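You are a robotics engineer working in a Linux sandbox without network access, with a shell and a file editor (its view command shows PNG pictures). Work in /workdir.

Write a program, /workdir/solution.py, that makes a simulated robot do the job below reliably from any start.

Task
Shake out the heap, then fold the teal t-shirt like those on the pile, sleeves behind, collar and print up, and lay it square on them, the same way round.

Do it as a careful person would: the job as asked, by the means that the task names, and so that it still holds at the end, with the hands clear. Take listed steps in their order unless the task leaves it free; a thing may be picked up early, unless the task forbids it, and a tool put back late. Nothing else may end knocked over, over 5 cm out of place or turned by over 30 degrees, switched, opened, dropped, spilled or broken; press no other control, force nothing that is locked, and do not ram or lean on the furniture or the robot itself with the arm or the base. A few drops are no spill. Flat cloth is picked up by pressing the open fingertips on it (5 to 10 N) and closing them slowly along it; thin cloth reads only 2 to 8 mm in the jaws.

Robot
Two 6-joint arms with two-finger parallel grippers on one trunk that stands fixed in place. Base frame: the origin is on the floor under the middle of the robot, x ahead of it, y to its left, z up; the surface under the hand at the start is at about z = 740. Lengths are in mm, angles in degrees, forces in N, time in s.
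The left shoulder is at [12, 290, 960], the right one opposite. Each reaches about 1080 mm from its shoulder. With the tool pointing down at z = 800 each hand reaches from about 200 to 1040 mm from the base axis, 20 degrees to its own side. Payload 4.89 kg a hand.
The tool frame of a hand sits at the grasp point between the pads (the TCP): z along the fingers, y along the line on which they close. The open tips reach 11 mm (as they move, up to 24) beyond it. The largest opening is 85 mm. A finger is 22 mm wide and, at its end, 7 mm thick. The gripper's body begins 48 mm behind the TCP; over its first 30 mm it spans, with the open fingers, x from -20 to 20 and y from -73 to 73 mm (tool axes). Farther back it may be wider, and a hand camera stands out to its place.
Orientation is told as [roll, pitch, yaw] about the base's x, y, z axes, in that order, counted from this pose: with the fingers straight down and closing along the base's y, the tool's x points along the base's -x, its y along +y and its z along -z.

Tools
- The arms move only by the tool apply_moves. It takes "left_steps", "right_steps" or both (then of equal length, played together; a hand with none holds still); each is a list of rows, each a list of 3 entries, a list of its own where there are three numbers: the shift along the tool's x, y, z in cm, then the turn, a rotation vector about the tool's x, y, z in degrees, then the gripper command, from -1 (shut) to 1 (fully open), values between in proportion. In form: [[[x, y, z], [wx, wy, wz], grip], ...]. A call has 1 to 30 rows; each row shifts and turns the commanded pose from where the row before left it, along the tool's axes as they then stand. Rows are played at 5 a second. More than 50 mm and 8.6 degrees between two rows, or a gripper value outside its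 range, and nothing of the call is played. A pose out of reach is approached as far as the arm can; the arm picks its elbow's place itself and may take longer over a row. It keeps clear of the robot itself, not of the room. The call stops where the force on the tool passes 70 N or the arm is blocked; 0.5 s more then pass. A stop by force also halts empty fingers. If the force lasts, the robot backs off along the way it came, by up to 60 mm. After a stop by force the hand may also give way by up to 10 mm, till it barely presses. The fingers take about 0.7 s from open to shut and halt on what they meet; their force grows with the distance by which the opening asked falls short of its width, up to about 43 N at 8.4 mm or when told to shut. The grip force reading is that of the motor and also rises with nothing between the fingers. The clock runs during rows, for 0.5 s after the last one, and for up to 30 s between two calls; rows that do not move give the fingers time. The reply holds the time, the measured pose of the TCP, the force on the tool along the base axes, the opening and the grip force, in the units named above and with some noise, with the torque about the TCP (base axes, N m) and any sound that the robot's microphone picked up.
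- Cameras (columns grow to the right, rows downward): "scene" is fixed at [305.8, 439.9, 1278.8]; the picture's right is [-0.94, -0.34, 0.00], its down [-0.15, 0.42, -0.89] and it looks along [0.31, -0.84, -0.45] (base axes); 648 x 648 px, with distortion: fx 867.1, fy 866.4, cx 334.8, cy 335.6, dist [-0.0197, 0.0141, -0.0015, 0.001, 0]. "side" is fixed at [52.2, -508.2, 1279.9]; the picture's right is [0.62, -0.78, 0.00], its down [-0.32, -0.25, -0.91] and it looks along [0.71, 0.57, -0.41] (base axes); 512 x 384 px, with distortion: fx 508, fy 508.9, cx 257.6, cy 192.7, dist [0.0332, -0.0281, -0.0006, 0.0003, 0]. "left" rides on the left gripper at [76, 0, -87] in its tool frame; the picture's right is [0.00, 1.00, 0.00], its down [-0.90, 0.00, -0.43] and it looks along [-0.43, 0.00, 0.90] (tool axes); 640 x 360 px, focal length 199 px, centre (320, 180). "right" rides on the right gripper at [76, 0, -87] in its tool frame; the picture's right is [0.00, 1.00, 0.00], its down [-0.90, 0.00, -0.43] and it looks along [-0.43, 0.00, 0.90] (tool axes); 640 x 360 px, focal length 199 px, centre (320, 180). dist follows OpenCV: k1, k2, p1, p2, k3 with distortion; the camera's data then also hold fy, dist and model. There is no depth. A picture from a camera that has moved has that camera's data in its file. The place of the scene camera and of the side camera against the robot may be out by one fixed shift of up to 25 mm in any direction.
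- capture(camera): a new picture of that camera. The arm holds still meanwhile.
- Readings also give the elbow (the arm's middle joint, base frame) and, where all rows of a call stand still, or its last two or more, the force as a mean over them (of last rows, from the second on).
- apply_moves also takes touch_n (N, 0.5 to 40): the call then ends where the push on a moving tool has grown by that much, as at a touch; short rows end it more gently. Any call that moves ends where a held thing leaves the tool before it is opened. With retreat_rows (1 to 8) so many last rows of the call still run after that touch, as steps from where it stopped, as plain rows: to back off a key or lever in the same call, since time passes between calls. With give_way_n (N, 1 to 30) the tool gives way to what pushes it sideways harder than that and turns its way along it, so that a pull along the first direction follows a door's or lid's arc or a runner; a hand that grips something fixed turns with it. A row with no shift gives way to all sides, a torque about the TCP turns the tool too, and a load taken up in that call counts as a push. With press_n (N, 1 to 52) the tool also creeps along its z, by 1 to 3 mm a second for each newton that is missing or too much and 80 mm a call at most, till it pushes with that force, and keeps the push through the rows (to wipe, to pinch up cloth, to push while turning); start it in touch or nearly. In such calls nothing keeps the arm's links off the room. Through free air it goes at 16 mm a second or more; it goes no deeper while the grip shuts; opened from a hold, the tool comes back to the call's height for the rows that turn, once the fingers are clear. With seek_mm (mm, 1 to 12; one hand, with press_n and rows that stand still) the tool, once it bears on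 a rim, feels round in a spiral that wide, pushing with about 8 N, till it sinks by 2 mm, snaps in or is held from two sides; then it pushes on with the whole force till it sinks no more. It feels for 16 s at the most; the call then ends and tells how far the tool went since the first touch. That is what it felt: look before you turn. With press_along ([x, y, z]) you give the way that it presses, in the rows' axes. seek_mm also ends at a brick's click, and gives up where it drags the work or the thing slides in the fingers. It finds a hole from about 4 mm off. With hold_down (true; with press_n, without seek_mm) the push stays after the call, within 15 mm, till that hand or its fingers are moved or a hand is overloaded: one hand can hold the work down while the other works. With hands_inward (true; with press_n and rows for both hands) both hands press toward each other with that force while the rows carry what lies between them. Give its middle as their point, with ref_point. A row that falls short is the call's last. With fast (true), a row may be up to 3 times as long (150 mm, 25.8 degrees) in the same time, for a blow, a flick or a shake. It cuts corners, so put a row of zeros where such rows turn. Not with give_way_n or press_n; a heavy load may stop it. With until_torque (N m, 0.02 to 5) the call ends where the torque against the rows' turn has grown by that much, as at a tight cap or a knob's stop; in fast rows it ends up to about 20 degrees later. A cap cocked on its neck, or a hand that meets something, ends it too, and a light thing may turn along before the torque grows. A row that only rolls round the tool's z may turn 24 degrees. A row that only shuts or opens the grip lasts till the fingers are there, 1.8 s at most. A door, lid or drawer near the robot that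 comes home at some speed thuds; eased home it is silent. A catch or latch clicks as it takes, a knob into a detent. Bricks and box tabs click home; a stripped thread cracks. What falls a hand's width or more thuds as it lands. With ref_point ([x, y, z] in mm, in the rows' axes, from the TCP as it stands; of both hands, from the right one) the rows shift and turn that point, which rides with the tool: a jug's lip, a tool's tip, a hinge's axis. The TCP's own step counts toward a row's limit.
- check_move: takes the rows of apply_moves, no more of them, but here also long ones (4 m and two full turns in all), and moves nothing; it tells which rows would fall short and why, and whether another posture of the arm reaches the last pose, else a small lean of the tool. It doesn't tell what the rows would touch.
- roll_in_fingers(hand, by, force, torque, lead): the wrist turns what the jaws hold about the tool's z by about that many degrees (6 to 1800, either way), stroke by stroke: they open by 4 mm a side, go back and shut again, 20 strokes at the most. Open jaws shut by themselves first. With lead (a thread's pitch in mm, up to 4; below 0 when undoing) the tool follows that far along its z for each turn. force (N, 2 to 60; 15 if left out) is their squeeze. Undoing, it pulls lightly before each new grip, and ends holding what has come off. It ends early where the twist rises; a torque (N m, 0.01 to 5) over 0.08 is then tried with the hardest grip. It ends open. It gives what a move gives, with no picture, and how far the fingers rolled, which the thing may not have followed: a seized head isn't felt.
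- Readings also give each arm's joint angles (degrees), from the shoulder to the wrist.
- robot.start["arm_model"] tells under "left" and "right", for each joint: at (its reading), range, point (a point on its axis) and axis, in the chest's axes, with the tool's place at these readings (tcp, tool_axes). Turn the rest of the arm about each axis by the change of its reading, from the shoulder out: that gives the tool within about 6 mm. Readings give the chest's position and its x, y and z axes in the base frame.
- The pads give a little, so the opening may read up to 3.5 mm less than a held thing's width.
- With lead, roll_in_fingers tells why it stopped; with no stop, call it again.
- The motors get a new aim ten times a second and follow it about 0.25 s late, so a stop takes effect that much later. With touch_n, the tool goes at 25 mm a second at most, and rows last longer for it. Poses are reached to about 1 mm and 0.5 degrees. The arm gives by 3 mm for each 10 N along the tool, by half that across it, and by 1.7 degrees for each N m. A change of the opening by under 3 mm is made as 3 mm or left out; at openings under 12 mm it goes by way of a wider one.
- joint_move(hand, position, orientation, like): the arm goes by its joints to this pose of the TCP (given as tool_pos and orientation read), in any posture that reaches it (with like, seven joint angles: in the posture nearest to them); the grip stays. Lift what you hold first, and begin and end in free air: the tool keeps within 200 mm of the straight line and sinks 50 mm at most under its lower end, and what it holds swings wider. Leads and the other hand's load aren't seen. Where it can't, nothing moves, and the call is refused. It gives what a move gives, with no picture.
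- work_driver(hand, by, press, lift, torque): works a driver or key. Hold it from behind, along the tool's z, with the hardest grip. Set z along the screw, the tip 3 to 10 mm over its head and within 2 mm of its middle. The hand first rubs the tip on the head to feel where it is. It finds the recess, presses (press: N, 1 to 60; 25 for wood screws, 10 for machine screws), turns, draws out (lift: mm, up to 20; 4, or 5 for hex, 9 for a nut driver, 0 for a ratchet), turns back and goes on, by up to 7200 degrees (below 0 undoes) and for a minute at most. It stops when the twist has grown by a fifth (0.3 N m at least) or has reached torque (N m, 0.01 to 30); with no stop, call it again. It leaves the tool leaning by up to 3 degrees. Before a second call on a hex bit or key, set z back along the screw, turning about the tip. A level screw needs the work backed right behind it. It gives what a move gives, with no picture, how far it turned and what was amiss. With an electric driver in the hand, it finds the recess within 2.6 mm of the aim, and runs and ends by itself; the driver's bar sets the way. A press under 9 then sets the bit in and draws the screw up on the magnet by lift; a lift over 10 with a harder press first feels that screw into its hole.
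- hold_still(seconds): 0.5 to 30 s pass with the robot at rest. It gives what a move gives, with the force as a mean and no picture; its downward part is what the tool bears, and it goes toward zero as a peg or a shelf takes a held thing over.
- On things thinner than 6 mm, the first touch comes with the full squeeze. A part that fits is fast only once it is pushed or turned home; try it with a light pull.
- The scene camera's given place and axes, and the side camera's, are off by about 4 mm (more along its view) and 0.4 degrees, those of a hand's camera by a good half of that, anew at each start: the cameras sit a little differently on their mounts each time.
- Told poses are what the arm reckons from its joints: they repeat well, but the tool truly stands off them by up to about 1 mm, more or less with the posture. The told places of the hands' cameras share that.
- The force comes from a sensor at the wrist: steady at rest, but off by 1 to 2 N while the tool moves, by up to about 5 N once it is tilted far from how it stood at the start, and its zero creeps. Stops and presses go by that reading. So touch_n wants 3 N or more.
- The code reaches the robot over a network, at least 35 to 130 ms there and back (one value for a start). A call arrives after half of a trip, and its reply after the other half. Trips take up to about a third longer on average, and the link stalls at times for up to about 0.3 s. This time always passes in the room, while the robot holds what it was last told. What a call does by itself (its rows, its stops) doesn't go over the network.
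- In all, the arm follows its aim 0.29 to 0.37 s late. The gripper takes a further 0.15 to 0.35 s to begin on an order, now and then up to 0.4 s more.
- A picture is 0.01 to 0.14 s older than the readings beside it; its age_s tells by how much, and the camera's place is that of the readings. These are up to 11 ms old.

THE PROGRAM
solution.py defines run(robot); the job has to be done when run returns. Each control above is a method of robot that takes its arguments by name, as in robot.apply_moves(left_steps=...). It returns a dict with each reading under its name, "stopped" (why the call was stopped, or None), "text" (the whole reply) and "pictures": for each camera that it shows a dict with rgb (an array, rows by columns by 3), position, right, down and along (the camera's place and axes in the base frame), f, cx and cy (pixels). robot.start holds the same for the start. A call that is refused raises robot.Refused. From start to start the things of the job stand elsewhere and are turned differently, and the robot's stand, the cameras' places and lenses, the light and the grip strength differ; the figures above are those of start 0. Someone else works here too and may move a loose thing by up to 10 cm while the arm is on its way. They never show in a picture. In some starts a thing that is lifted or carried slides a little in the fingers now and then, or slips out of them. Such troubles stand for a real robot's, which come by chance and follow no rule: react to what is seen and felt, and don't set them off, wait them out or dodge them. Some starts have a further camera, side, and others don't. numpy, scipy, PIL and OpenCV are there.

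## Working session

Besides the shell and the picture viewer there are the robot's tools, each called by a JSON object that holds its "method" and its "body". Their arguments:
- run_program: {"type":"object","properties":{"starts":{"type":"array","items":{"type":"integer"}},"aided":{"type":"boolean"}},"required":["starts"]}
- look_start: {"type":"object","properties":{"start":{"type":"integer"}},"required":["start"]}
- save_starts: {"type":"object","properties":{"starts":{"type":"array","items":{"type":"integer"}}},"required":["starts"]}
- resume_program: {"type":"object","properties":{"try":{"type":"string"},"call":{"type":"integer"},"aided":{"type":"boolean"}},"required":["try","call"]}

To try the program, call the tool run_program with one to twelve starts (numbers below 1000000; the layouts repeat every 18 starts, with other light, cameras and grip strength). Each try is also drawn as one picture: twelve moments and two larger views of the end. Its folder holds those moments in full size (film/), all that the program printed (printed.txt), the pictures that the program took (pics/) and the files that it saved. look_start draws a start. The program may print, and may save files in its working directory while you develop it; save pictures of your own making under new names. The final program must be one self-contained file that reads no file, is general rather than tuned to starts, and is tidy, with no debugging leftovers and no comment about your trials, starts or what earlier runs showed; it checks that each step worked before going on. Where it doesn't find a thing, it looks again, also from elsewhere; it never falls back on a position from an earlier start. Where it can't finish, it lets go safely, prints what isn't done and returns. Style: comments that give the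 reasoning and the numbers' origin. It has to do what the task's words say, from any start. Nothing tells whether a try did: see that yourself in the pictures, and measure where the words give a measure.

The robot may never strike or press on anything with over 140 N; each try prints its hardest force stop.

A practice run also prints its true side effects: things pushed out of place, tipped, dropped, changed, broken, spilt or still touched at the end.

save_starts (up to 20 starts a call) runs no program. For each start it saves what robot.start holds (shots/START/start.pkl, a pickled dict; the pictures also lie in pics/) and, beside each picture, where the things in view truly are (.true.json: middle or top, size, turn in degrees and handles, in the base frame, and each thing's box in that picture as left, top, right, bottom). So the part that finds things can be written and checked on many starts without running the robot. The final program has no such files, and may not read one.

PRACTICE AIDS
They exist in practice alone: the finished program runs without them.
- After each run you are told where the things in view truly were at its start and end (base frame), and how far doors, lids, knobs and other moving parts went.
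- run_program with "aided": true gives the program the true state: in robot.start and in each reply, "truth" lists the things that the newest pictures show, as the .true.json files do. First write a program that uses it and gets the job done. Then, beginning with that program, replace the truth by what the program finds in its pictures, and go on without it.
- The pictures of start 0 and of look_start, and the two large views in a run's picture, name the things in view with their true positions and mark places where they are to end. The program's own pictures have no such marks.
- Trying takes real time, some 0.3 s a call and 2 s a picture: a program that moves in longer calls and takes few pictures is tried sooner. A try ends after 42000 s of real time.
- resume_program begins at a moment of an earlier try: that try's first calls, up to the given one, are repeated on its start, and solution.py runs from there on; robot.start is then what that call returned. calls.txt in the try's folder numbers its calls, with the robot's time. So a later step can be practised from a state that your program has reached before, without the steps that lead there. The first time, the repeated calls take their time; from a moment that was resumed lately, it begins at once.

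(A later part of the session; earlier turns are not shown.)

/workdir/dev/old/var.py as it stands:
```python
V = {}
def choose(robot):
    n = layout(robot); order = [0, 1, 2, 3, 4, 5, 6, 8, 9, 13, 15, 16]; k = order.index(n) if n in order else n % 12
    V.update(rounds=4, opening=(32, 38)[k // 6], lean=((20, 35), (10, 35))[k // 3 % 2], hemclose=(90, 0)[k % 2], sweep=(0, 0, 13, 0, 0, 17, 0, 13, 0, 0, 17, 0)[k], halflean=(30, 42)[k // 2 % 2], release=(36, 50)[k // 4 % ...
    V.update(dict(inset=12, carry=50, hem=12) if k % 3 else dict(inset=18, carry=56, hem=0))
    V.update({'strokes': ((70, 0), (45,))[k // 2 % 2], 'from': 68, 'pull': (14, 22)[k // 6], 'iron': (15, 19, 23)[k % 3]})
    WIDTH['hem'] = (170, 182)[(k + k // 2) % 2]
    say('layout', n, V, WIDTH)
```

View /workdir/view/a.png

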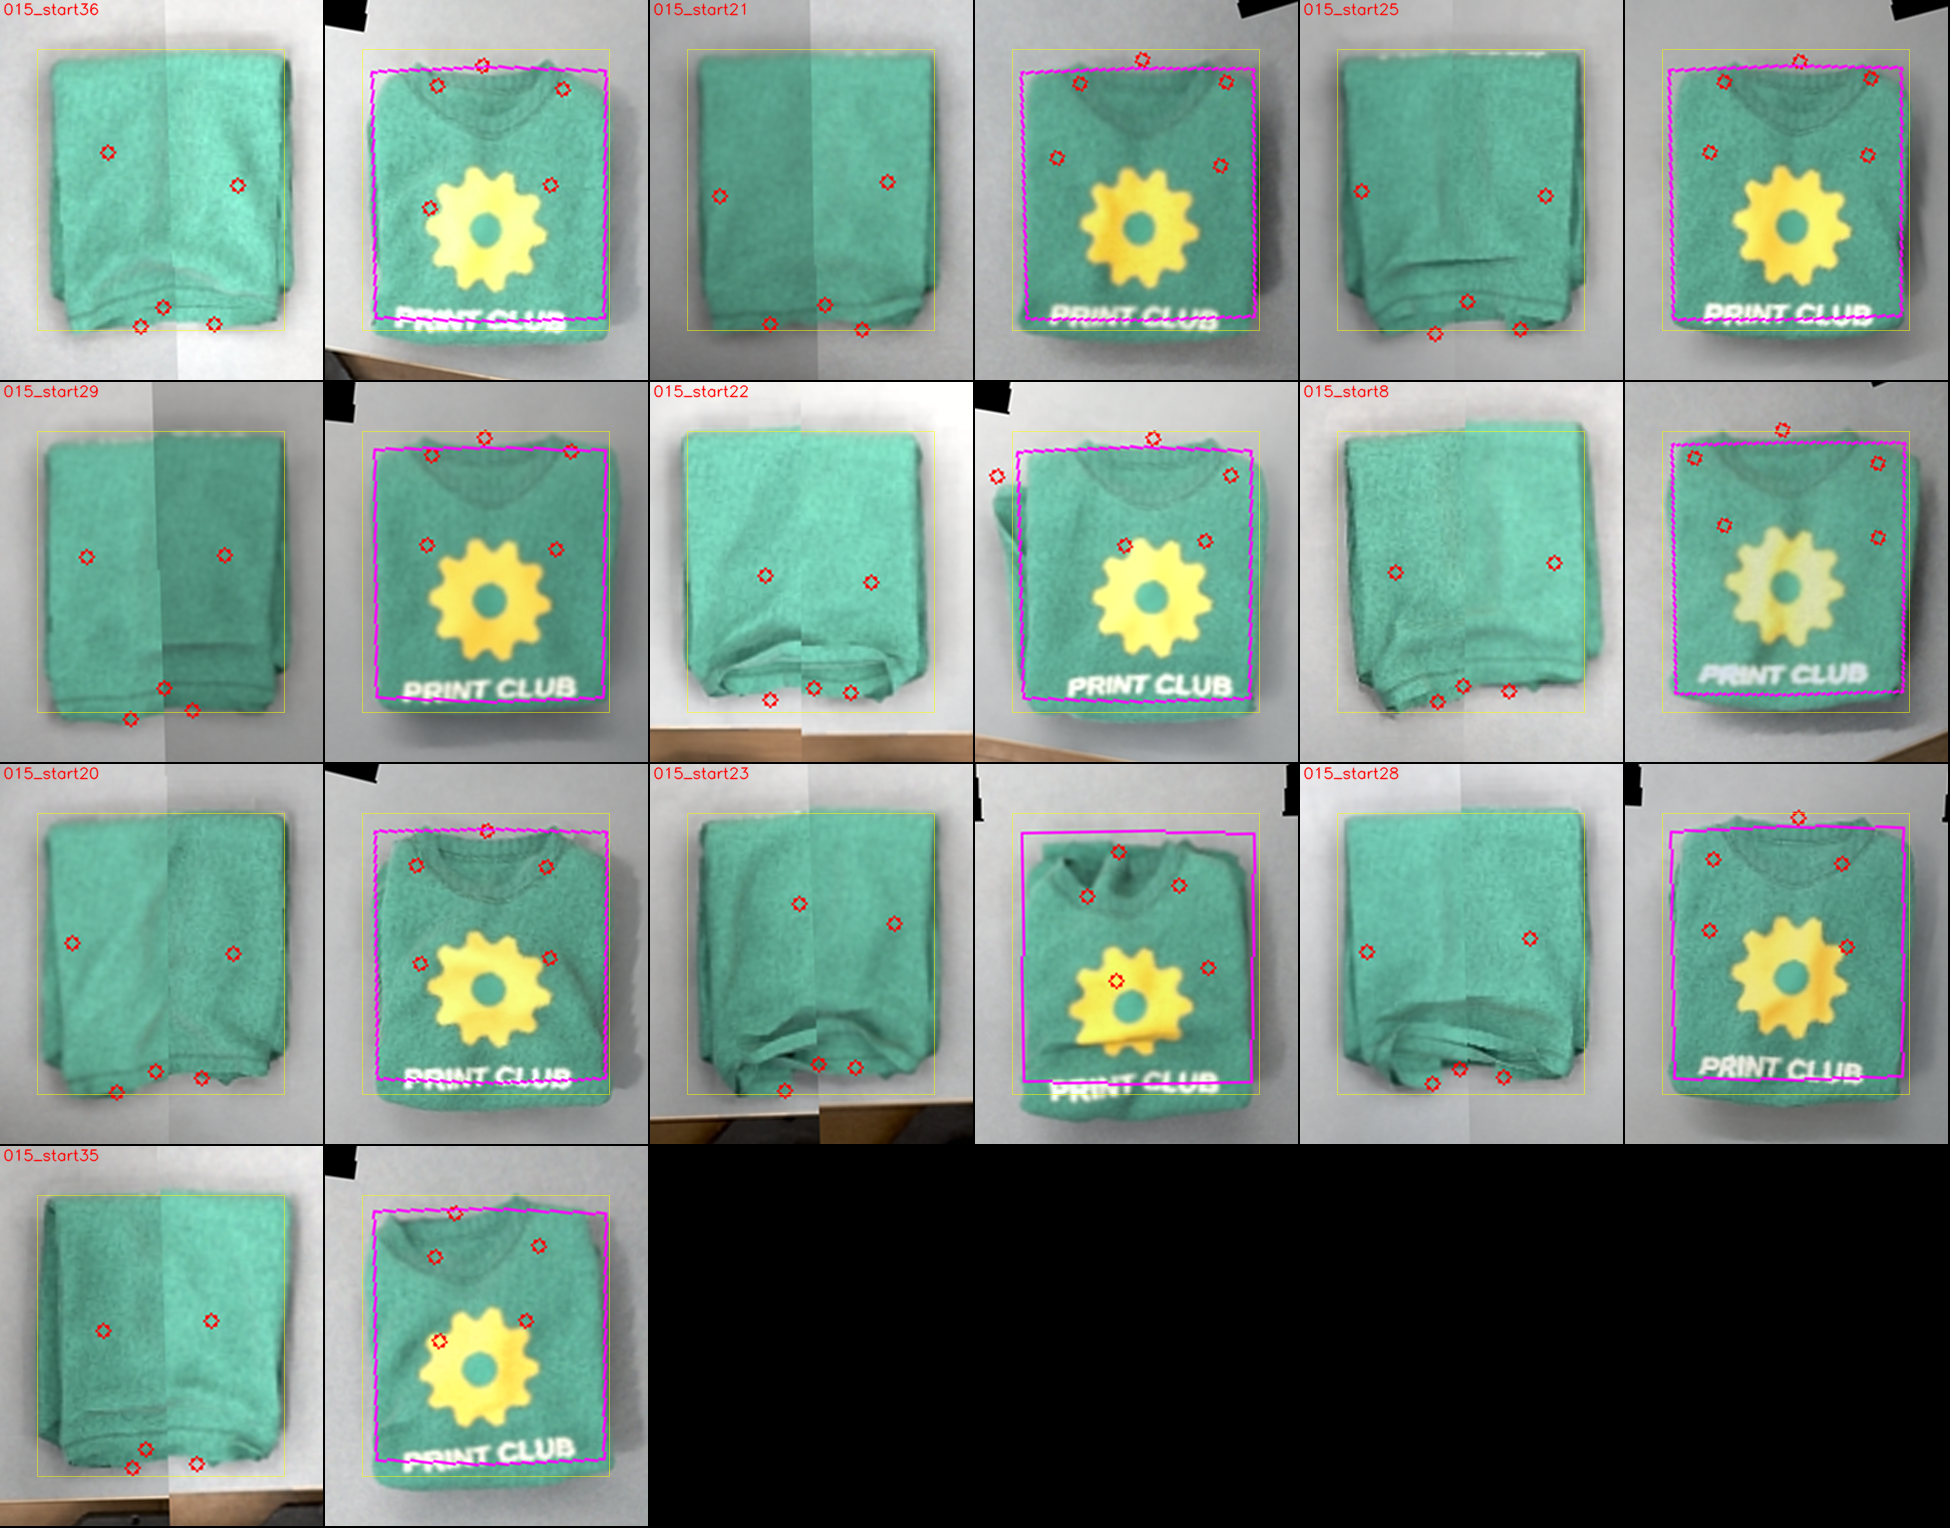

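```bash
cd /workdir && ls . dev runs | head -120 && cat mk.sh final.sh && cat dev/var.py && cat dev/job.py
```

```text
.:
chk.sh
dev
final.sh
mk.sh
pics
runs
shots
solution.py
start0
view

dev:
arms.py
base.py
dry.py
e1.py
e2.py
e3.py
e4.py
e5.py
e6.py
ev.py
ev2.py
fake.py
fake2.py
fake3.py
fv.py
hm.py
hv.py
job.py
job0.py
job1.py
job2.py
kin.py
log.py
m.py
mont.py
mv.py
old
ortho0.py
p1.py
pv.py
scene.py
see.py
shape.py
t1.py
t10.py
t11.py
t2.py
t3.py
t4.py
t5.py
t6.py
t7.py
t8.py
t9.py
tab.py
util.py
var.py
z.py

runs:
002_start0
003_start0
003_start12
003_start13
003_start14
005_start0
005_start1
005_start10
005_start11
005_start12
005_start13
005_start14
005_start2
005_start3
005_start5
005_start6
005_start9
006_start0
006_start1
006_start10
006_start12
006_start13
006_start17
006_start2
006_start3
006_start4
006_start5
006_start6
006_start9
007_start1
007_start13
007_start17
007_start2
007_start4
007_start9
008_start0
008_start1
008_start10
008_start12
008_start13
008_start17
008_start2
008_start3
008_start4
008_start5
008_start6
008_start9
009_start3
010_start3
011_start1
011_start12
011_start13
011_start16
011_start17
011_start4
011_start5
011_start6
cat dev/see.py dev/shape.py dev/arms.py dev/log.py dev/var.py dev/job.py $* | grep -v '#FINAL$' > solution.py
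cat dev/see.py dev/shape.py dev/arms.py dev/job.py | grep -v '#DEV$' | sed 's/ #FINAL$//' > solution.py
V = {}
def choose(robot):
    n = layout(robot); order = [0, 1, 2, 3, 4, 5, 7, 8, 10, 11, 14, 17]; k = order.index(n) if n in order else n % 12
    V.update(rounds=4, goes=1, lays=1, brush=(0, 20)[k // 3 % 2], halfopen=(32, 40)[k // 6], halflean=(35, 52)[k % 2])
    V.update((dict(inset=8, carry=46, hem=2), dict(inset=14, carry=46, hem=9), dict(inset=18, carry=46, hem=15))[k % 3])
    say('layout', n, V)

# ---------------------------------------------------------------------------------------------------------------
# The job. Places on the shirt are (u, v) of the flat pattern.

# The strip that the side folds leave is as wide as a folded shirt at the sleeves. It tapers toward the hem, so
# that the lower leaf of the packet hides under the upper one.
WIDTH = {'sleeve': 212.0, 'hem': 186.0}
ROW = {'sleeve': 135.0, 'hem': 460.0}


def hover(xy, z):
    """The pose from which a hand camera has xy in the middle of what its fingers leave free."""
    return pose(np.asarray(xy) - [25, 0], z, 0, (-5, 0), OPEN)


class Job:
    def __init__(self, robot):
        self.arms = Arms(robot)
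        self.pile = None          # its frame
        self.near = None          # the x of the table's near edge
        self.middle = None        # the y of the work place
        self.printed = False      # whether the print showed at the last look

    # ----- looking

    def search(self, find, what):
        """Looks over the whole table with both hands, from one place after another, till find gives something."""
        a = self.arms
        for shift in ((0, 0), (-100, -120), (130, 100), (0, 250)):
            a.move({h: pose(np.add(shift, (560, 220 * SIDE[h])), 1200, 0, (tilt, 0), OPEN)
                    for h, tilt in zip(HANDS, (5, -15))}, step=100)
            pictures = [a.picture(h) for h in HANDS]
            found = find(pictures)
            if found is not None:
                return found, pictures
        raise Lost(what + ' is nowhere to be seen')

    def search_pile(self):
        return self.search(lambda pictures: find_pile(View(pictures, PILE_Z)), 'the pile')

    def search_shirt(self):
        mask, _ = self.search(lambda pictures: self.shirt_in(View(pictures)), 'the shirt')
        return GRID[mask].mean(0)

    def shirt_in(self, view):
        """The largest piece of cloth beside the pile; the margin covers the pile's sides and its lower shirt."""
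        found = pieces(view.cloth & ~grow(filled(self.pile.xy(FOLDED.corners)), 35), 4000)
        return found[0] if found else None

    def look_at_pile(self, xy, z=1080):
        self.arms.move({'right': hover(xy, z), 'left': pose((480, max(300, xy[1] + 600)), 1120, 0, UPRIGHT, OPEN)},
                       step=100)
        return self.arms.picture('right')

    def locate_pile(self, xy):
        """Measures the pile from right above it, where its height matters least, and sets the work place."""
        for z in (1080, 1130, 1180):
            pile = find_pile(View([self.look_at_pile(xy, z)], PILE_Z))
            if pile is not None and pile.share() > 0.65 and np.linalg.norm(pile.origin - xy) < 60:
                break
            say('pile again') #DEV
            xy = (pile or self.search_pile()[0]).origin
        else:
            raise Lost('the pile is not clearly seen')
        # The lower shirt, which lies a little askew, turns the outline by 1.5 degrees against the upper one.
        self.pile = Frame(pile.origin, pile.angle + 1.5)
        # The spread shirt reaches 273 mm to each side. It lies as near the robot's middle as the pile allows.
        self.middle = max(pile.xy(FOLDED.corners)[:, 1].max() + 300, 0)
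        say('pile', np.round(pile.origin), round(pile.angle, 1), round(pile.share(), 2), 'truth', PILE.get('centre'), PILE.get('yaw'), 'middle', round(self.middle)) #DEV

    def survey(self):
        """Finds the pile and the table's edge, and returns where the shirt lies."""
        pile, pictures = self.search_pile()
        view = View(pictures)
        self.near = near_edge(view, pile)
        say('near', self.near) #DEV
        self.locate_pile(pile.origin)
        mask = self.shirt_in(view)
        return self.search_shirt() if mask is None else GRID[mask].mean(0)

    def see_shirt(self, xy, z=1150, hands=HANDS, level=TABLE_Z + 5):
        """The shirt's mask, from above xy. Unless all of it shows, both hands look again from higher up."""
        a = self.arms
        for height, eyes in ((z, hands), (1170, HANDS), (1230, HANDS)):
            xy = np.clip(xy, (380, self.pile.origin[1] + 60), (780, 380))      # in reach, and clear of the wall
            a.move({h: hover(xy + [0, 140 * SIDE[h] * (len(eyes) - 1)], height) for h in eyes}, step=110)
            view = View([a.picture(h) for h in eyes], level)
            mask = self.shirt_in(view)
            if mask is not None and view.seen[grow(mask, 6)].all():
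                break
            say('look again') #DEV
            xy = self.search_shirt() if mask is None else GRID[mask].mean(0)
        if mask is None:
            raise Trouble('the shirt is out of reach')
        self.printed = area(mask & view.yellow) > 1500
        show(view, 'look', TRUTH.get('own_corners', []) + [TRUTH['neck']] if TRUTH else []) #DEV
        return mask

    # ----- handling

    def aside(self, hand):
        """A pose in which an idle hand is out of the other's way, wherever that works on the shirt."""
        return pose((390, self.middle + 450 * SIDE[hand]), 1150, 0, UPRIGHT, OPEN)

    def make_room(self):
        """Leaves the whole table to the right hand."""
        self.arms.move({'left': pose((400, 540), 1120, 0, UPRIGHT, OPEN)}, step=100)

    def let_go(self, hands=HANDS, opening=30):
        """Opens only so far that the fingers don't push the cloth apart, and lifts them off it."""
        a = self.arms
        a.move({h: pose(opening=opening) for h in hands}, {h: pose(z=a.tip(h)[2] + 60) for h in hands}, step=35)

    def check_hold(self, hands=HANDS):
        if not all(self.arms.holds(h) for h in hands):
            raise Trouble('the cloth has left the fingers')

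    def grasp(self, spots, inward, opening, **options):
        """Pinches, and once more farther inward if a hand stays empty. Returns how much farther that was."""
        a = self.arms
        for deeper in (0, 8):
            a.pinch({h: (xy + deeper * inward[h], closing) for h, (xy, closing) in spots.items()}, opening + deeper,
                    **options)
            if all(a.holds(h) for h in spots):
                return deeper
            say('EMPTY') #DEV
            self.let_go(list(spots))
        raise Trouble('the fingers closed on nothing')

    def shake(self, hands, stroke):
        """Two quick strokes there and back, and a pause in which the cloth swings out."""
        a = self.arms
        strokes = [{h: pose(a.tip(h)[:2] + out * np.array(stroke[:2]), a.tip(h)[2] + out * stroke[2]) for h in hands}
                   for out in (1, 0, 1, 0)]
        a.move(*strokes, {'rows': 2}, step=140)
        self.check_hold(hands)

    def pair(self):
        """A function that gives legs for both hands, which keep the cloth between them as taut and as untwisted as
        it was taken. more pulls them apart; lean tips the left hand away from the right one.
        """
        a = self.arms
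        line = a.tip('left')[:2] - a.tip('right')[:2]
        yaws = {h: a.aim[h][3] + 90 - heading(line) for h in HANDS}

        def at(xy, z, angle=0.0, more=0.0, lean=0.0):
            half = (np.linalg.norm(line) + more) / 2 * unit(angle + 90)
            tilts = {'left': lean * unit(angle - 90), 'right': UPRIGHT}
            return {h: pose(np.asarray(xy) + SIDE[h] * half, z, yaws[h] + angle, tilts[h]) for h in HANDS}
        return at

    def put_down(self):
        """After a mishap: lays whatever the hands still hold on the work place, and takes them clear."""
        a = self.arms
        full = [h for h in HANDS if a.holds(h)]
        empty = [h for h in HANDS if h not in full]
        if empty:
            self.let_go(empty)
        if full:
            a.move({h: pose(z=max(a.tip(h)[2], 950)) for h in HANDS}, {h: self.aside(h) for h in empty}, step=80)
            centre = np.mean([a.tip(h)[:2] for h in full], axis=0)
            a.move(*[{h: pose(a.tip(h)[:2] - centre + (self.near + x, self.middle), z, tilt=UPRIGHT) for h in full}
                     for x, z in ((400, 1150), (150, TABLE_Z + 35))], step=60)
            self.let_go(full)
        a.move({h: pose(z=max(a.tip(h)[2], 950)) for h in HANDS}, step=80)

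    # ----- shaking out: each of these steps returns where the shirt then lies, and its likely heading

    def open_out(self, spot, outward):
        """Hangs the shirt by one end, and then by that and the end that hung lowest.

        From a sleeve that gives the other sleeve, so the body hangs open between the hands and its hem comes to lie
        free. The lowest end is found and taken by drawing the hanging shirt out into a strip on the table.
        """
        a, near, y = self.arms, self.near, self.middle
        self.make_room()
        self.grasp({'right': (spot, outward + 90)}, {'right': -unit(outward)}, 55, top=TABLE_Z + 6, over=144)
        # The shirt hangs some 530 mm long. The strip runs aslant, so that each hand has one end in easy reach.
        start, way = np.array([max(near + 20, 350), min(y + 120, 200)]), unit(-25)
        a.move({'right': pose(z=950)}, {'right': pose(start + [60, -20], TABLE_Z + 550, 60, UPRIGHT)}, step=80)
        self.shake(['right'], (0, 0, -100))
        a.move({'right': pose(start, TABLE_Z + 540)}, {'rows': 2}, {'right': pose(start + 530 * way, TABLE_Z + 30)},
               step=60)
        self.check_hold(['right'])

        a.move({'left': hover(start + 130 * way, 1130)}, step=110)
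        view = View([a.picture('left')]); mask = self.shirt_in(view) #DEV
        mask = self.shirt_in(View([a.picture('left')])) #FINAL
        if mask is None:
            raise Trouble('the shirt is not where it was laid')
        held, cloth = a.tip('right')[:2], GRID[mask]
        away = np.linalg.norm(cloth - held, axis=1)
        end = cloth[away > away.max() - 30].mean(0)
        say('strip length', away.max()); show(view, 'strip', [end]) #DEV
        if away.max() < 280:      # no longer than a heap
            raise Trouble('the shirt has not come apart')
        self.grasp({'left': (end, heading(end - held) + 90)}, {'left': unit(heading(held - end))}, 55, top=TABLE_Z + 6)

        # Held by two ends it hangs some 350 mm long. The hands lay it down by coming in as fast as they sink.
        at = self.pair()
        a.move({h: pose(z=a.tip(h)[2] + 100) for h in HANDS}, at((near + 380, y), TABLE_Z + 370, more=5), step=80)
        self.shake(HANDS, (100, 0, 0))
        a.move(at((near + 430, y), TABLE_Z + 345, more=5), {'rows': 2}, at((near + 130, y), TABLE_Z + 45, more=5),
               at((near + 70, y), TABLE_Z + 15, more=5), step=60)
        self.check_hold()
        self.let_go()
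        return (near + 230, y), 0

    def open_heap(self, xy):
        """A heap is high, so it is looked at from right above, by the hand that then takes it."""
        self.make_room()
        return self.open_out(*loose_end(self.see_shirt(xy, 1030, ['right'], TABLE_Z + 4)))

    def hang_by(self, fit, point):
        """Hangs the shirt by a point of the pattern and its mirror image, shakes it and lays it away from the robot."""
        a, y = self.arms, self.middle
        corners = sorted((fit.xy((s * point[0], point[1])) for s in (1, -1)), key=lambda xy: -xy[1])
        # Closing across the shirt makes a pleat that runs down it, which doesn't turn the edge over.
        self.grasp({h: (xy, fit.angle + 90) for h, xy in zip(HANDS, corners)},
                   {h: unit(heading(fit.xy((0, 240)) - xy)) for h, xy in zip(HANDS, corners)}, 45)
        # The shirt is 481 mm long, and its low end swings after the hands. So they start short of the table's edge,
        # and end 20 mm beyond where it would just lie flat: that pull draws the wrinkles out.
        at = self.pair()
        start, end = max(self.near - 50, 340), max(self.near + 485, 850)
        here = (a.tip('left')[0] + a.tip('right')[0]) / 2
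        a.move({h: pose(z=TABLE_Z + 60) for h in HANDS}, at(((here + start) / 2 + 60, y), TABLE_Z + 260),
               at((start + 30, y), TABLE_Z + 550), step=80)
        self.shake(HANDS, (100, 0, 0))
        a.move(at((start, y), TABLE_Z + 495), {'rows': 4}, step=60)
        a.move(at((end - 40, y), TABLE_Z + 35), at((end, y), TABLE_Z + 9), step=60)
        self.check_hold()
        # The opening fingers move outward on the cloth, which spreads the pleats that they held.
        a.move({h: pose(z=TABLE_Z + 3) for h in HANDS}, {'rows': 2})
        spreading = [{h: pose(a.aim[h][:2] + [0, out * SIDE[h]], opening=opening) for h in HANDS}
                     for out, opening in ((0, 20), (10, 40), (20, 40))]
        a.move(*spreading, {'rows': 2}, {h: pose(z=TABLE_Z + 65) for h in HANDS}, step=35)
        return (end - 225, y), 0 if point[1] > 240 else 180

    def spread(self, xy):
        """Looks and hangs the shirt by turns till it lies flat, print down, collar near. Returns its frame and mask."""
        xy, expected = self.open_heap(xy)
        for _ in range(V.get('rounds', 8)): #DEV
        for _ in range(8): #FINAL
            mask = self.see_shirt(xy)
            xy, fit = GRID[mask].mean(0), Fit(mask, TEE)
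            top = fit.shares('collar')[0] + fit.shares('collar')[1] > 1.0 and fit.shares('shoulder')[0] > 0.45
            say('free', np.round(fit.origin), round(fit.angle), f'{fit.share():.2f} spill {fit.spill:.2f}', parts(fit), 'printed', self.printed) #DEV
            if not top:           # without a collar a hem looks like a side, so the way it was laid has to tell
                fit = Fit(mask, TEE, about=expected)
                say('prior', np.round(fit.origin), round(fit.angle), f'{fit.share():.2f} spill {fit.spill:.2f}', parts(fit)) #DEV
            sides = fit.shares('side')
            hem = fit.shares('hem')[0] > 0.4 and sides[1] > 0.5 and (top or sides[0] > 0.3)
            if top and hem and self.printed == (abs(fit.angle) < 90):
                # Hanging it by the hem would end with the print up; taking it by a sleeve turns it round.
                s = 1 if self.printed else -1
                xy, expected = self.open_out(fit.xy((s * 200, 175)), fit.angle + s * 60)
            elif top and hem and not self.printed and abs(fit.angle) < 20 and fit.spill < 0.05:
                return fit, mask
            elif hem:
                xy, expected = self.hang_by(fit, (158, 463))
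            elif top:
                xy, expected = self.hang_by(fit, (135, 62))
            else:
                xy, expected = self.open_heap(xy)
        raise Trouble('the shirt does not come to lie flat')

    # ----- folding

    def turn_over(self, ends, way, leans, lands, rise, brush):
        """Carries the pinched edge along an arch to ends, where the tips land so high above the table, and lets go.

        The arch is flatter than a half circle by the factor rise, so the flap never pulls at what lies flat. The
        hands lean into the turn, and leave by brushing on along the way: both tip the pinched margin forward.
        """
        a = self.arms
        legs = []
        for angle in np.linspace(0, np.pi, 8)[1:]:
            part, leg = (1 - np.cos(angle)) / 2, {}
            for h, end in ends.items():
                xy, z, tilt = a.aim[h][:2], max(a.aim[h][2], TABLE_Z + 4), a.aim[h][4:6]
                arch = rise * np.linalg.norm(end - xy) / 2 * np.sin(angle)
                leg[h] = pose(xy + part * (end - xy), z + part * (TABLE_Z + lands[h] - z) + arch,
                              tilt=tilt - angle / np.pi * (leans[h] + tilt @ way) * way)
            legs.append(leg)
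        a.move(*legs, step=70)
        self.check_hold(ends)
        a.move({h: pose(opening=30) for h in ends}, {'rows': 2},
               {'step': 20, **{h: pose(end + brush * way, TABLE_Z + lands[h] + 4) for h, end in ends.items()}},
               {h: pose(end + (brush + 20) * way, TABLE_Z + 90) for h, end in ends.items()})

    def fold_side(self, shirt, mask, s, lines):
        """Folds in the side s (1 or -1); lines holds the u of the fold at the sleeve and at the hem.

        Whatever still stands out afterwards is folded again. Returns the new mask.
        """
        a, way = self.arms, -s * shirt.axes[0]
        hands = dict(zip(('hem', 'sleeve'), HANDS[::s]))      # the hand of that side takes the far end
        opening = 32.0            # a small pinch leaves a small margin that could be turned back
        for tries_left in (3, 2, 1, 0):
            outline = Outline(mask, shirt)
            rows = {'sleeve': ROW['sleeve'], 'hem': outline.end(1, outline.side(s, 400) - s * 50) - 22}
            edges = {part: outline.side(s, v) for part, v in rows.items()}
            out = [part for part in rows if s * (edges[part] - lines[part]) > 28]       # less can't be pinched
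            say('side', s, 'edges', {k: round(v) for k, v in edges.items()}, 'lines', {k: round(v) for k, v in lines.items()}, out, profile(outline)) #DEV
            if not out:
                return mask
            if not tries_left:
                break
            ends = {}
            for part in out:
                h = hands[part]
                spot = shirt.xy((edges[part] - s * (opening / 2 - 2), rows[part]))      # both tips just on the cloth
                if not ends:
                    a.move({k: pose(spot + 100 * way, 950) if k == h else self.aside(k) for k in HANDS}, step=110)
                else:
                    # The sleeve's hand has crossed over. It draws back and leans away to let the other arm pass.
                    first = hands['sleeve']
                    a.move({first: pose(shirt.xy((s * 180, rows['sleeve'])), TABLE_Z + 45)},
                           {first: pose(shirt.xy((s * 165, rows['sleeve'])), tilt=-35 * way)})
                    a.move({h: pose(spot, 950, 0, UPRIGHT)}, step=110)
                deeper = self.grasp({h: (spot, shirt.angle + 90)}, {h: way}, opening)
                # The cloth leaves the pinch where the inner tip was set, and that point is mirrored in the fold.
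                # The closing fingers have drawn the shirt toward them by about a third of their opening.
                inner = edges[part] - s * (opening - 2 + 1.5 * deeper)
                ends[h] = shirt.xy((2 * (lines[part] + s * 0.3 * opening) - inner, rows[part]))
            self.turn_over(ends, way, leans={hands['hem']: 20, hands['sleeve']: 35},
                           lands={hands['hem']: 17, hands['sleeve']: 27}, rise=0.75, brush=40)
            mask = self.see_shirt(shirt.xy((0, 240)))
        raise Trouble('a side does not stay folded')

    def fold_sides(self, shirt, mask):
        """Folds the flat shirt into a strip and returns that strip's frame and mask."""
        outline = Outline(mask, shirt)
        centre = (outline.side_line(1, 250, 440) + outline.side_line(-1, 250, 440)) / 2
        say('frame', np.round(shirt.origin), round(shirt.angle, 1), 'centre', centre(135).round(), centre(460).round()) #DEV
        # At the sleeves the middle lies between the collar's (u = 0) and the body's.
        mask = self.fold_side(shirt, mask, 1, {'sleeve': centre(250) / 2 + WIDTH['sleeve'] / 2,
                                               'hem': centre(ROW['hem']) + WIDTH['hem'] / 2})
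        # The second fold is measured from the first as that came out, so their errors don't add up in the width.
        first = Outline(mask, shirt).side_line(1, 70, 450)
        mask = self.fold_side(shirt, mask, -1, {part: first(v) - WIDTH[part] for part, v in ROW.items()})
        outline = Outline(mask, shirt)
        left, right = outline.side_line(1, 70, 450), outline.side_line(-1, 70, 450)
        if not (190 < (left - right)(ROW['sleeve']) < 232 and 150 < (left - right)(ROW['hem']) < 225):
            raise Trouble('the strip is not as wide as the pile')
        centre = (left + right) / 2
        return Frame(shirt.xy((centre(0), 0)), shirt.angle + heading((1, centre.deriv()(0)))), mask

    def fold_half(self, strip, mask):
        """Brings the hem to the collar. The pinches lie near the strip's edges, where they also take the flaps."""
        outline, opening = Outline(mask, strip), V['halfopen']
        hem = {h: outline.end(1, 70 * SIDE[h]) for h in HANDS}
        collar = min(outline.end(-1, u) for u in (55, -55))
        # Two hands side by side need 144 mm between their tips.
        u = max(72, np.mean([SIDE[h] * outline.side(SIDE[h], hem[h] - 28) for h in HANDS]) - 20)
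        way = -strip.axes[1]
        deeper = self.grasp({h: (strip.xy((u * SIDE[h], hem[h] - opening / 2)), strip.angle) for h in HANDS},
                            {h: way for h in HANDS}, opening, top=TABLE_Z + 8)
        # What the fingers have gathered rolls out beyond them.
        v = collar + V['hem'] + 0.9 * opening + 1.5 * deeper
        self.turn_over({h: strip.xy((u * SIDE[h], v)) for h in HANDS}, way, leans=dict.fromkeys(HANDS, V['halflean']),
                       lands=dict.fromkeys(HANDS, 26), rise=0.7, brush=30)

    def find_fold(self, strip):
        """Checks the packet and returns the frame of its fold: in the middle of that edge, heading out of it."""
        mask = self.see_shirt(strip.xy((0, 200)), 1130, level=TABLE_Z + 15)
        outline = Outline(hull(mask), strip)          # the white lettering on the fold leaves notches in the mask
        say('packet', profile(outline)) #DEV
        width, length = np.ptp(outline.uv, axis=0)
        if not (185 < width < 245 and 205 < length < 290 and area(mask) > 0.75 * width * length):
            raise Trouble('the packet is not square')
        ends = [outline.end(1, u) for u in (70, -70)]
        v = np.mean(ends)
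        u = (outline.side(1, v - 40) + outline.side(-1, v - 40)) / 2
        return Frame(strip.xy((u, v)), strip.angle + heading((140, ends[1] - ends[0])))

    # ----- stacking

    def lift_by_fold(self, fold, floor):
        """Takes the packet by both ends of its fold, one tip beside it and one on it, and lifts it till it hangs."""
        # The fold heads away from the robot on the table, and toward it on the pile.
        s = 1 if abs(wrap(fold.angle)) < 90 else -1
        angle = wrap(fold.angle, 180)
        self.grasp({h: (fold.xy((75 * s * SIDE[h], -V['inset'])), angle) for h in HANDS},
                   dict.fromkeys(HANDS, -fold.axes[1]), V['carry'], top=floor + 13)
        at = self.pair()
        self.arms.move(at(fold.xy((0, -50)), floor + 110, angle), at(fold.xy((0, -130)), PILE_Z + 275, angle), step=60)
        self.check_hold()
        return at

    def lay_on_pile(self, at):
        """Lays the hanging packet down from the pile's far edge to its near one.

        It hangs some 230 mm long. Its loose ends touch down at the far edge (v = 113) and the hands come in as fast
        as they sink; they end where the fold, as it rolls out of the fingers, just reaches the near edge. The left
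        hand leans away, since its arm reaches across the right one.
        """
        a, pile = self.arms, self.pile
        a.move(at(pile.xy((0, 130)), PILE_Z + 255, pile.angle, lean=10), {'rows': 4}, step=55)
        self.check_hold()
        a.picture('right'); a.picture('scene') #DEV
        a.move(at(pile.xy((0, -62)), PILE_Z + 55, pile.angle, lean=22),
               at(pile.xy((0, -97)), PILE_Z + 26, pile.angle, lean=22), step=50)
        self.check_hold()
        a.picture('left'); a.picture('right') #DEV
        if V['brush']: #DEV
            a.move({h: pose(opening=36) for h in HANDS}, {'rows': 2}, at(pile.xy((0, -97 - V['brush'])), PILE_Z + 28, pile.angle, lean=22), step=12) #DEV
        self.let_go(opening=36)
        a.move({h: pose(a.tip(h)[:2] + [60, 150 * (h == 'left')], 950) for h in HANDS}, step=100)

    def inspect(self):
        """Returns where the fold of the top shirt lies, and whether that shirt lies square on the pile.

        Its print has to be where the one under it is, and no cloth may stand out by over 25 mm from a folded
        shirt's 215 by 235 mm.
        """
        pile = self.pile
        view = View([self.look_at_pile(pile.origin)], PILE_Z + 20)
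        cloth = [piece for piece in pieces(view.cloth, 4000) if piece[filled(pile.xy(FOLDED.corners))].any()]
        gears = [pile.uv(gear) - GEAR for gear in view.gears()]
        show(view, 'end', TRUTH['own_corners'] + [TRUTH['neck']] if TRUTH else [], [pile.xy(FOLDED.corners)]); self.arms.picture('scene') #DEV
        for dy in (-60, 70): self.arms.move({'right': hover(pile.origin + [10, dy], 1020)}, step=100); self.arms.picture('right') #DEV
        if not cloth or not gears:
            raise Trouble('the print does not show on the pile')
        off = min(gears, key=np.linalg.norm)
        beyond = abs(pile.uv(border(cloth[0]))).max(0) - (107, 118)
        say('end', profile(Outline(hull(cloth[0]), Frame(pile.xy((0, -120)), pile.angle))), 'gear off', off.round(), 'beyond', beyond.round()) #DEV
        return Frame(pile.xy(off + (0, -113)), pile.angle + 180), max(*abs(off), *beyond) < 25

    def stack(self, strip):
        self.locate_pile(self.pile.origin)            # it may have been moved meanwhile
        fold, floor = self.find_fold(strip), TABLE_Z
        for _ in range(V.get('lays', 3)): #DEV
        for _ in range(3): #FINAL
            self.lay_on_pile(self.lift_by_fold(fold, floor))
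            fold, square = self.inspect()
            if square:
                return True
            floor = PILE_Z
        return False

    def do(self):
        """One go at the whole job. Returns whether the shirt lies square on the pile."""
        strip, mask = self.fold_sides(*self.spread(self.survey()))
        self.fold_half(strip, mask)
        return self.stack(strip)


@guarded #DEV
def run(robot):
    choose(robot) #DEV
    job = Job(robot)
    for _ in range(V.get('goes', 3)): #DEV
    for _ in range(3): #FINAL
        try:
            if job.do():
                print('Done: the shirt lies folded on the pile.')
            else:
                print('Not done: the folded shirt is on the pile, but does not lie square on it.')
            return
        except Lost as lost:
            print(f'Not done: {lost}.')
            return
        except Trouble as trouble:
            print(f'Mishap: {trouble}.')
            say('TROUBLE', trouble) #DEV
            try:
                job.put_down()
            except Trouble as further:
                print(f'Mishap: {further}.')
    print('Not done: the shirt is not folded and stacked.')
```

```bash
cd /workdir && cat dev/arms.py && cat dev/log.py
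```

```text
# ---------------------------------------------------------------------------------------------------------------
# Moving: poses of the fingertips become rows for apply_moves.

HANDS = ('left', 'right')
SIDE = {'left': 1.0, 'right': -1.0}
DOWN = np.diag([-1.0, 1.0, -1.0])     # the tool's axes at orientation [0, 0, 0]
TIP = 24.0                            # the shut fingertips reach so far beyond the TCP
SHUT, OPEN = 0.0, 85.0
KEEP = np.nan
UPRIGHT = (0.0, 0.0)


class Trouble(Exception):
    """A step has not worked; the job can be begun again."""


class Lost(Exception):
    """A thing can't be found from anywhere; the job can't go on."""


def pose(xy=(KEEP, KEEP), z=KEEP, yaw=KEEP, tilt=(KEEP, KEEP), opening=KEEP):
    """A pose of the shut fingertips; what is left out stays as it is.

    The fingers close along the heading yaw + 90. tilt points the way that they point, and is as long as their lean.
    """
    return np.array([*xy, z, yaw, *tilt, opening], float)


def tool_axes(yaw, tilt):
    lean, turn = (cv2.Rodrigues(np.radians(np.array(vector, float)))[0]
                  for vector in ([tilt[1], -tilt[0], 0], [0, 0, yaw]))
    return lean @ turn @ DOWN


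def tip_shortfall(opening):
    """How much shorter open fingers are than shut ones: they swing on 57 mm links (13 mm when fully open)."""
    return max(0.0, 56.0 - np.sqrt(57.15 ** 2 - (opening / 2 - 4.9) ** 2))


class Arms:
    # From the arm model: the wrist lies 242 mm behind the TCP and hangs on a 100 mm link, 134 mm beside the plane
    # of upper arm and forearm. These two span 817 mm; some bend is left in the elbow.
    WRIST, LINK, OFFSET, SPAN = 242.0, 100.0, 134.0, 803.0

    def __init__(self, robot):
        self.robot, self.state = robot, dict(robot.start)
        self.base = {h: np.add(robot.start['chest position'], robot.start['arm_model'][h]['point'][0]) for h in HANDS}
        self.aim = {h: self.measured(h) for h in HANDS}

    def axes(self, hand):
        return Rotation.from_euler('xyz', self.state[hand + '_orientation'], degrees=True).as_matrix() @ DOWN

    def tip(self, hand):
        return np.array(self.state[hand + '_tool_pos']) + TIP * self.axes(hand)[:, 2]

    def measured(self, hand):
        """The pose that the hand is in. Under 15 mm its fingers are taken to be shut on something."""
        axes, tip, opening = self.axes(hand), self.tip(hand), self.state[hand + '_opening']
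        tilt = np.degrees(np.arccos(np.clip(-axes[2, 2], -1, 1))) * unit(heading(axes[:, 2]))
        yaw = heading((tool_axes(0, tilt) @ DOWN).T @ axes[:, 1]) - 90
        return pose(tip[:2], tip[2], wrap(yaw), tilt, opening if opening > 15 else SHUT)

    def holds(self, hand):
        """Empty fingers read 0, and the thinnest pinch of cloth 2 mm."""
        return self.aim[hand][6] == SHUT and self.state[hand + '_opening'] > 1.2

    def wrist(self, hand, tip, axes):
        return tip - (TIP + self.WRIST) * axes[:, 2] - self.base[hand]

    def stretch(self, hand, tip, axes):
        """How far upper arm and forearm have to span for this pose."""
        wrist = self.wrist(hand, tip, axes)
        plane = heading(wrist) + SIDE[hand] * np.degrees(np.arcsin(min(1.0, self.OFFSET / np.hypot(*wrist[:2]))))
        link = np.cross(axes[:, 2], [*unit(plane + 90), 0])
        end = wrist - self.LINK * link / np.linalg.norm(link)
        return np.hypot(end[:2] @ unit(plane), end[2])

    def reaching(self, hand, p):
        """TCP, tool axes and opening for a pose. Cloth doesn't mind a lean, so the hand leans as its reach needs:
        outward where the arm would be too short, inward where the wrist would come within 250 mm of the arm's base.
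        """
        outward = unit(heading(p[:3] - self.base[hand]) + 5 * SIDE[hand])
        least = np.inf
        for lean in range(80):
            leaning = tool_axes(p[3], p[4:6] + lean * outward)
            stretch = self.stretch(hand, p[:3], leaning)
            if stretch > least - 0.3:
                break
            axes, least = leaning, stretch
            if stretch < self.SPAN:
                break
        for lean in range(1, 45):
            if np.hypot(*self.wrist(hand, p[:3], axes)[:2]) > 250:
                break
            axes = tool_axes(p[3], p[4:6] - lean * outward)
        return p[:3] - TIP * axes[:, 2], axes, p[6]

    @staticmethod
    def rows(path):
        return [[(axes.T @ (there - here) / 10).tolist(),
                 Rotation.from_matrix(axes.T @ new_axes).as_rotvec(degrees=True).tolist(),
                 float(np.clip(2 * opening / OPEN - 1, -1, 1))]
                for (here, axes, _), (there, new_axes, opening) in zip(path, path[1:])]

    def move(self, *legs, step=45.0, **options):
        """Goes through the legs in straight lines, by at most step mm a row.

        A leg maps hands to poses. It may have a 'step' of its own, and 'rows', the least that it lasts.
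        """
        hands = [h for h in HANDS if any(h in leg for leg in legs)]
        now = {h: np.r_[self.tip(h), self.aim[h][3:]] for h in hands}
        path = {h: [(np.array(self.state[h + '_tool_pos']), self.axes(h), now[h][6])] for h in hands}
        for leg in legs:
            goal = {h: np.where(np.isnan(leg.get(h, pose())), now[h], leg.get(h, pose())) for h in hands}
            length = max(np.linalg.norm((goal[h] - now[h])[:3]) for h in hands)
            least = max(leg.get('rows', 1), int(np.ceil(length / leg.get('step', step))))
            for n in range(least, least + 40):      # a row may turn by 25.8 degrees, or by 8.6 in a press
                part = {h: [self.reaching(h, p) for p in np.linspace(now[h], goal[h], n + 1)] for h in hands}
                if max(np.linalg.norm(row[1]) for h in hands for row in self.rows(part[h])) <= (7.5 if options else 20):
                    break
            for h in hands:
                path[h] += part[h][1:]
            now = goal
        self.aim.update(now)
        rows = {h: self.rows(path[h]) for h in hands}
        for i in range(0, len(rows[hands[0]]), 30):
            self.play({h + '_steps': rows[h][i:i + 30] for h in hands}, options)

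    def play(self, steps, options):
        shift, turn = np.max([np.linalg.norm(row[:2], axis=1) for rows in steps.values() for row in rows], axis=0)
        fast = {'fast': True} if shift > 4.99 or turn > 8.55 else {}
        try:
            self.state.update(self.robot.apply_moves(**steps, **fast, **options))
            LOG(self, options) #DEV
            fault = self.state['stopped']
        except self.robot.Refused as refusal:
            fault = refusal
        if fault:
            self.aim = {h: self.measured(h) for h in HANDS}
            raise Trouble(f'a move was not carried out ({fault})')

    def picture(self, hand):
        reply = self.robot.capture(camera=hand) #DEV
        LOGP(self, hand, reply); return reply['pictures'][hand] #DEV
        return self.robot.capture(camera=hand)['pictures'][hand]

    def stance(self, hand, xy, closing):
        """Yaw and tilt for a pinch that closes as nearly along the given heading as the reach allows.

        The hand leans only about its closing line, so that both tips bear. Of the two yaws that close alike it
        takes the one that keeps its camera on its own side, away from the other hand.
        """
        choices = []
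        for swing in (0, 15, -15, 30, -30, 45, -45, 60, -60, 75, -75, 90):
            yaw = wrap(closing + swing - 90 + 45 * SIDE[hand], 180) - 45 * SIDE[hand]
            away = unit(yaw) * np.sign(unit(yaw) @ (xy - self.base[hand][:2]))
            for lean in range(0, 36, 3):
                short = max(0, self.stretch(hand, np.r_[xy, TABLE_Z], tool_axes(yaw, lean * away)) - self.SPAN + 3)
                choices.append((abs(swing) + 1.5 * lean + 20 * short, yaw, lean * away))
        return min(choices, key=lambda choice: choice[0])[1:]

    def pinch(self, spots, opening, top=TABLE_Z + 4, over=66.0):
        """Presses the open tips on the cloth with 7 N and shuts them along it.

        spots maps hands to (xy, closing heading). top is the height of the cloth, and over the room kept above it
        on the way there.
        """
        stances = {h: self.stance(h, *spot) for h, spot in spots.items()}
        # A leaning finger meets the cloth with a corner, some 9 mm beside its middle.
        low = {h: top - tip_shortfall(opening) + 9 * np.sin(np.radians(np.hypot(*stances[h][1]))) for h in spots}
        self.move({h: pose(spots[h][0], top + over, *stances[h], opening) for h in spots},
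                  {'step': 40, **{h: pose(z=low[h] + 10) for h in spots}}, {h: pose(z=low[h]) for h in spots}, step=100)
        if any(np.linalg.norm(self.tip(h)[:2] - spots[h][0]) > 15 for h in spots):
            raise Trouble('a hand does not reach its spot')
        self.move({'rows': 2, **{h: pose() for h in spots}}, {h: pose(opening=SHUT) for h in spots}, press_n=7.0)


T0 = time.time(); TRUTH = {}
def LOG(a, options):
    s = a.state
    print(f"  [{time.time()-T0:5.0f}] t={s['t']} {options or ''} {s['stopped'] or ''}", *[f"| {h[0]} {np.round(a.tip(h)).astype(int).tolist()} {np.round(s[h+'_orientation']).astype(int).tolist()} F{s[h+'_wrist_force']} o{s[h+'_opening']}" for h in HANDS], file=LOGF, flush=True)
    for h in HANDS:
        e = np.linalg.norm(a.tip(h)[:2] - a.aim[h][:2])
        if e > 8: print('     SHORT', h, round(e), file=LOGF, flush=True)
    extra = [l for l in s['text'].split('\n') if not l.startswith(('t:', 'left', 'right', 'chest', 'stopped'))]
    if extra: print('     TEXT', extra, file=LOGF, flush=True)
    for t in s.get('truth') or []:
        if t['name'] == 'teal t-shirt' and VERBOSE: print('        truth', [np.round(t[k]).astype(int).tolist() for k in ('own_corners', 'neck')], t['top_z'], file=LOGF, flush=True)
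VERBOSE = True
PILE = {}
def LOGP(a, hand, reply):
    for t in reply.get('truth') or []:
        if t['name'].startswith('folded') and t['centre'][2] > 760: PILE.update(t)
    for t in reply.get('truth') or []:
        if t['name'] == 'teal t-shirt':
            TRUTH.update(t); print(f"  pic {hand} t={a.state['t']}", [np.round(t[k]).astype(int).tolist() for k in ('own_corners', 'neck')], t['lies_open'], t['top_z'], file=LOGF, flush=True)
LOGF = open('log.txt', 'w')
def say(*a): print(*a, file=LOGF, flush=True)
NSHOT = [0]
def show(view, name, marks=(), polys=()):
    im = view.rgb.clip(0, 255).astype(np.uint8)
    for p in marks: cv2.circle(im, tuple(np.round(to_cell(p[:2])).astype(int).tolist()), 3, (255, 0, 0), 1)
    for p in polys: cv2.polylines(im, [np.round(to_cell(p)).astype(np.int32)], True, (255, 0, 255), 1)
    NSHOT[0] += 1
    cv2.imwrite(f'v{NSHOT[0]:02d}_{name}.png', im[..., ::-1])
def guarded(f):
    def g(robot):
        import traceback
        try: f(robot)
        except Exception as e:
            traceback.print_exc(file=LOGF); LOGF.flush(); print('EXC', repr(e)[:150])
    return g
HEAPS = {0: [637, -92], 1: [505, 48], 2: [544, -22], 3: [527, -72], 4: [745, -224], 5: [670, 117], 6: [664, 0], 7: [509, 85], 8: [428, 117], 9: [534, 88], 10: [585, 129], 11: [569, -56], 12: [601, -35], 13: [658, 4], 14: [616, 13], 15: [529, -60], 16: [605, 70], 17: [731, 17]}
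def layout(robot):
    T = [t for t in robot.start.get('truth', []) if t['name'] == 'teal t-shirt']
    return min(HEAPS, key=lambda n: np.hypot(*(np.array(HEAPS[n]) - T[0]['centre'][:2]))) if T else 0
FAKE = False
def parts(f): return ' '.join(f'{n}:{f.shares(n)[0]:.1f}/{f.shares(n)[1]:.1f}' for n in dict.fromkeys(f.pattern.names))
def profile(o):
    def r(f, *a):
        try: return int(round(f(*a)))
        except Trouble: return None
    return f"L{[r(o.side, 1, v) for v in (50, 135, 200, 300, 380, 450)]} R{[r(o.side, -1, v) for v in (50, 135, 200, 300, 380, 450)]} ends{[[r(o.end, s, u) for u in (80, 55, 0, -55, -80)] for s in (-1, 1)]} top {TRUTH.get('top_z')} neck {np.round(o.frame.uv(TRUTH['neck'][:2])) if TRUTH else ''}"
```

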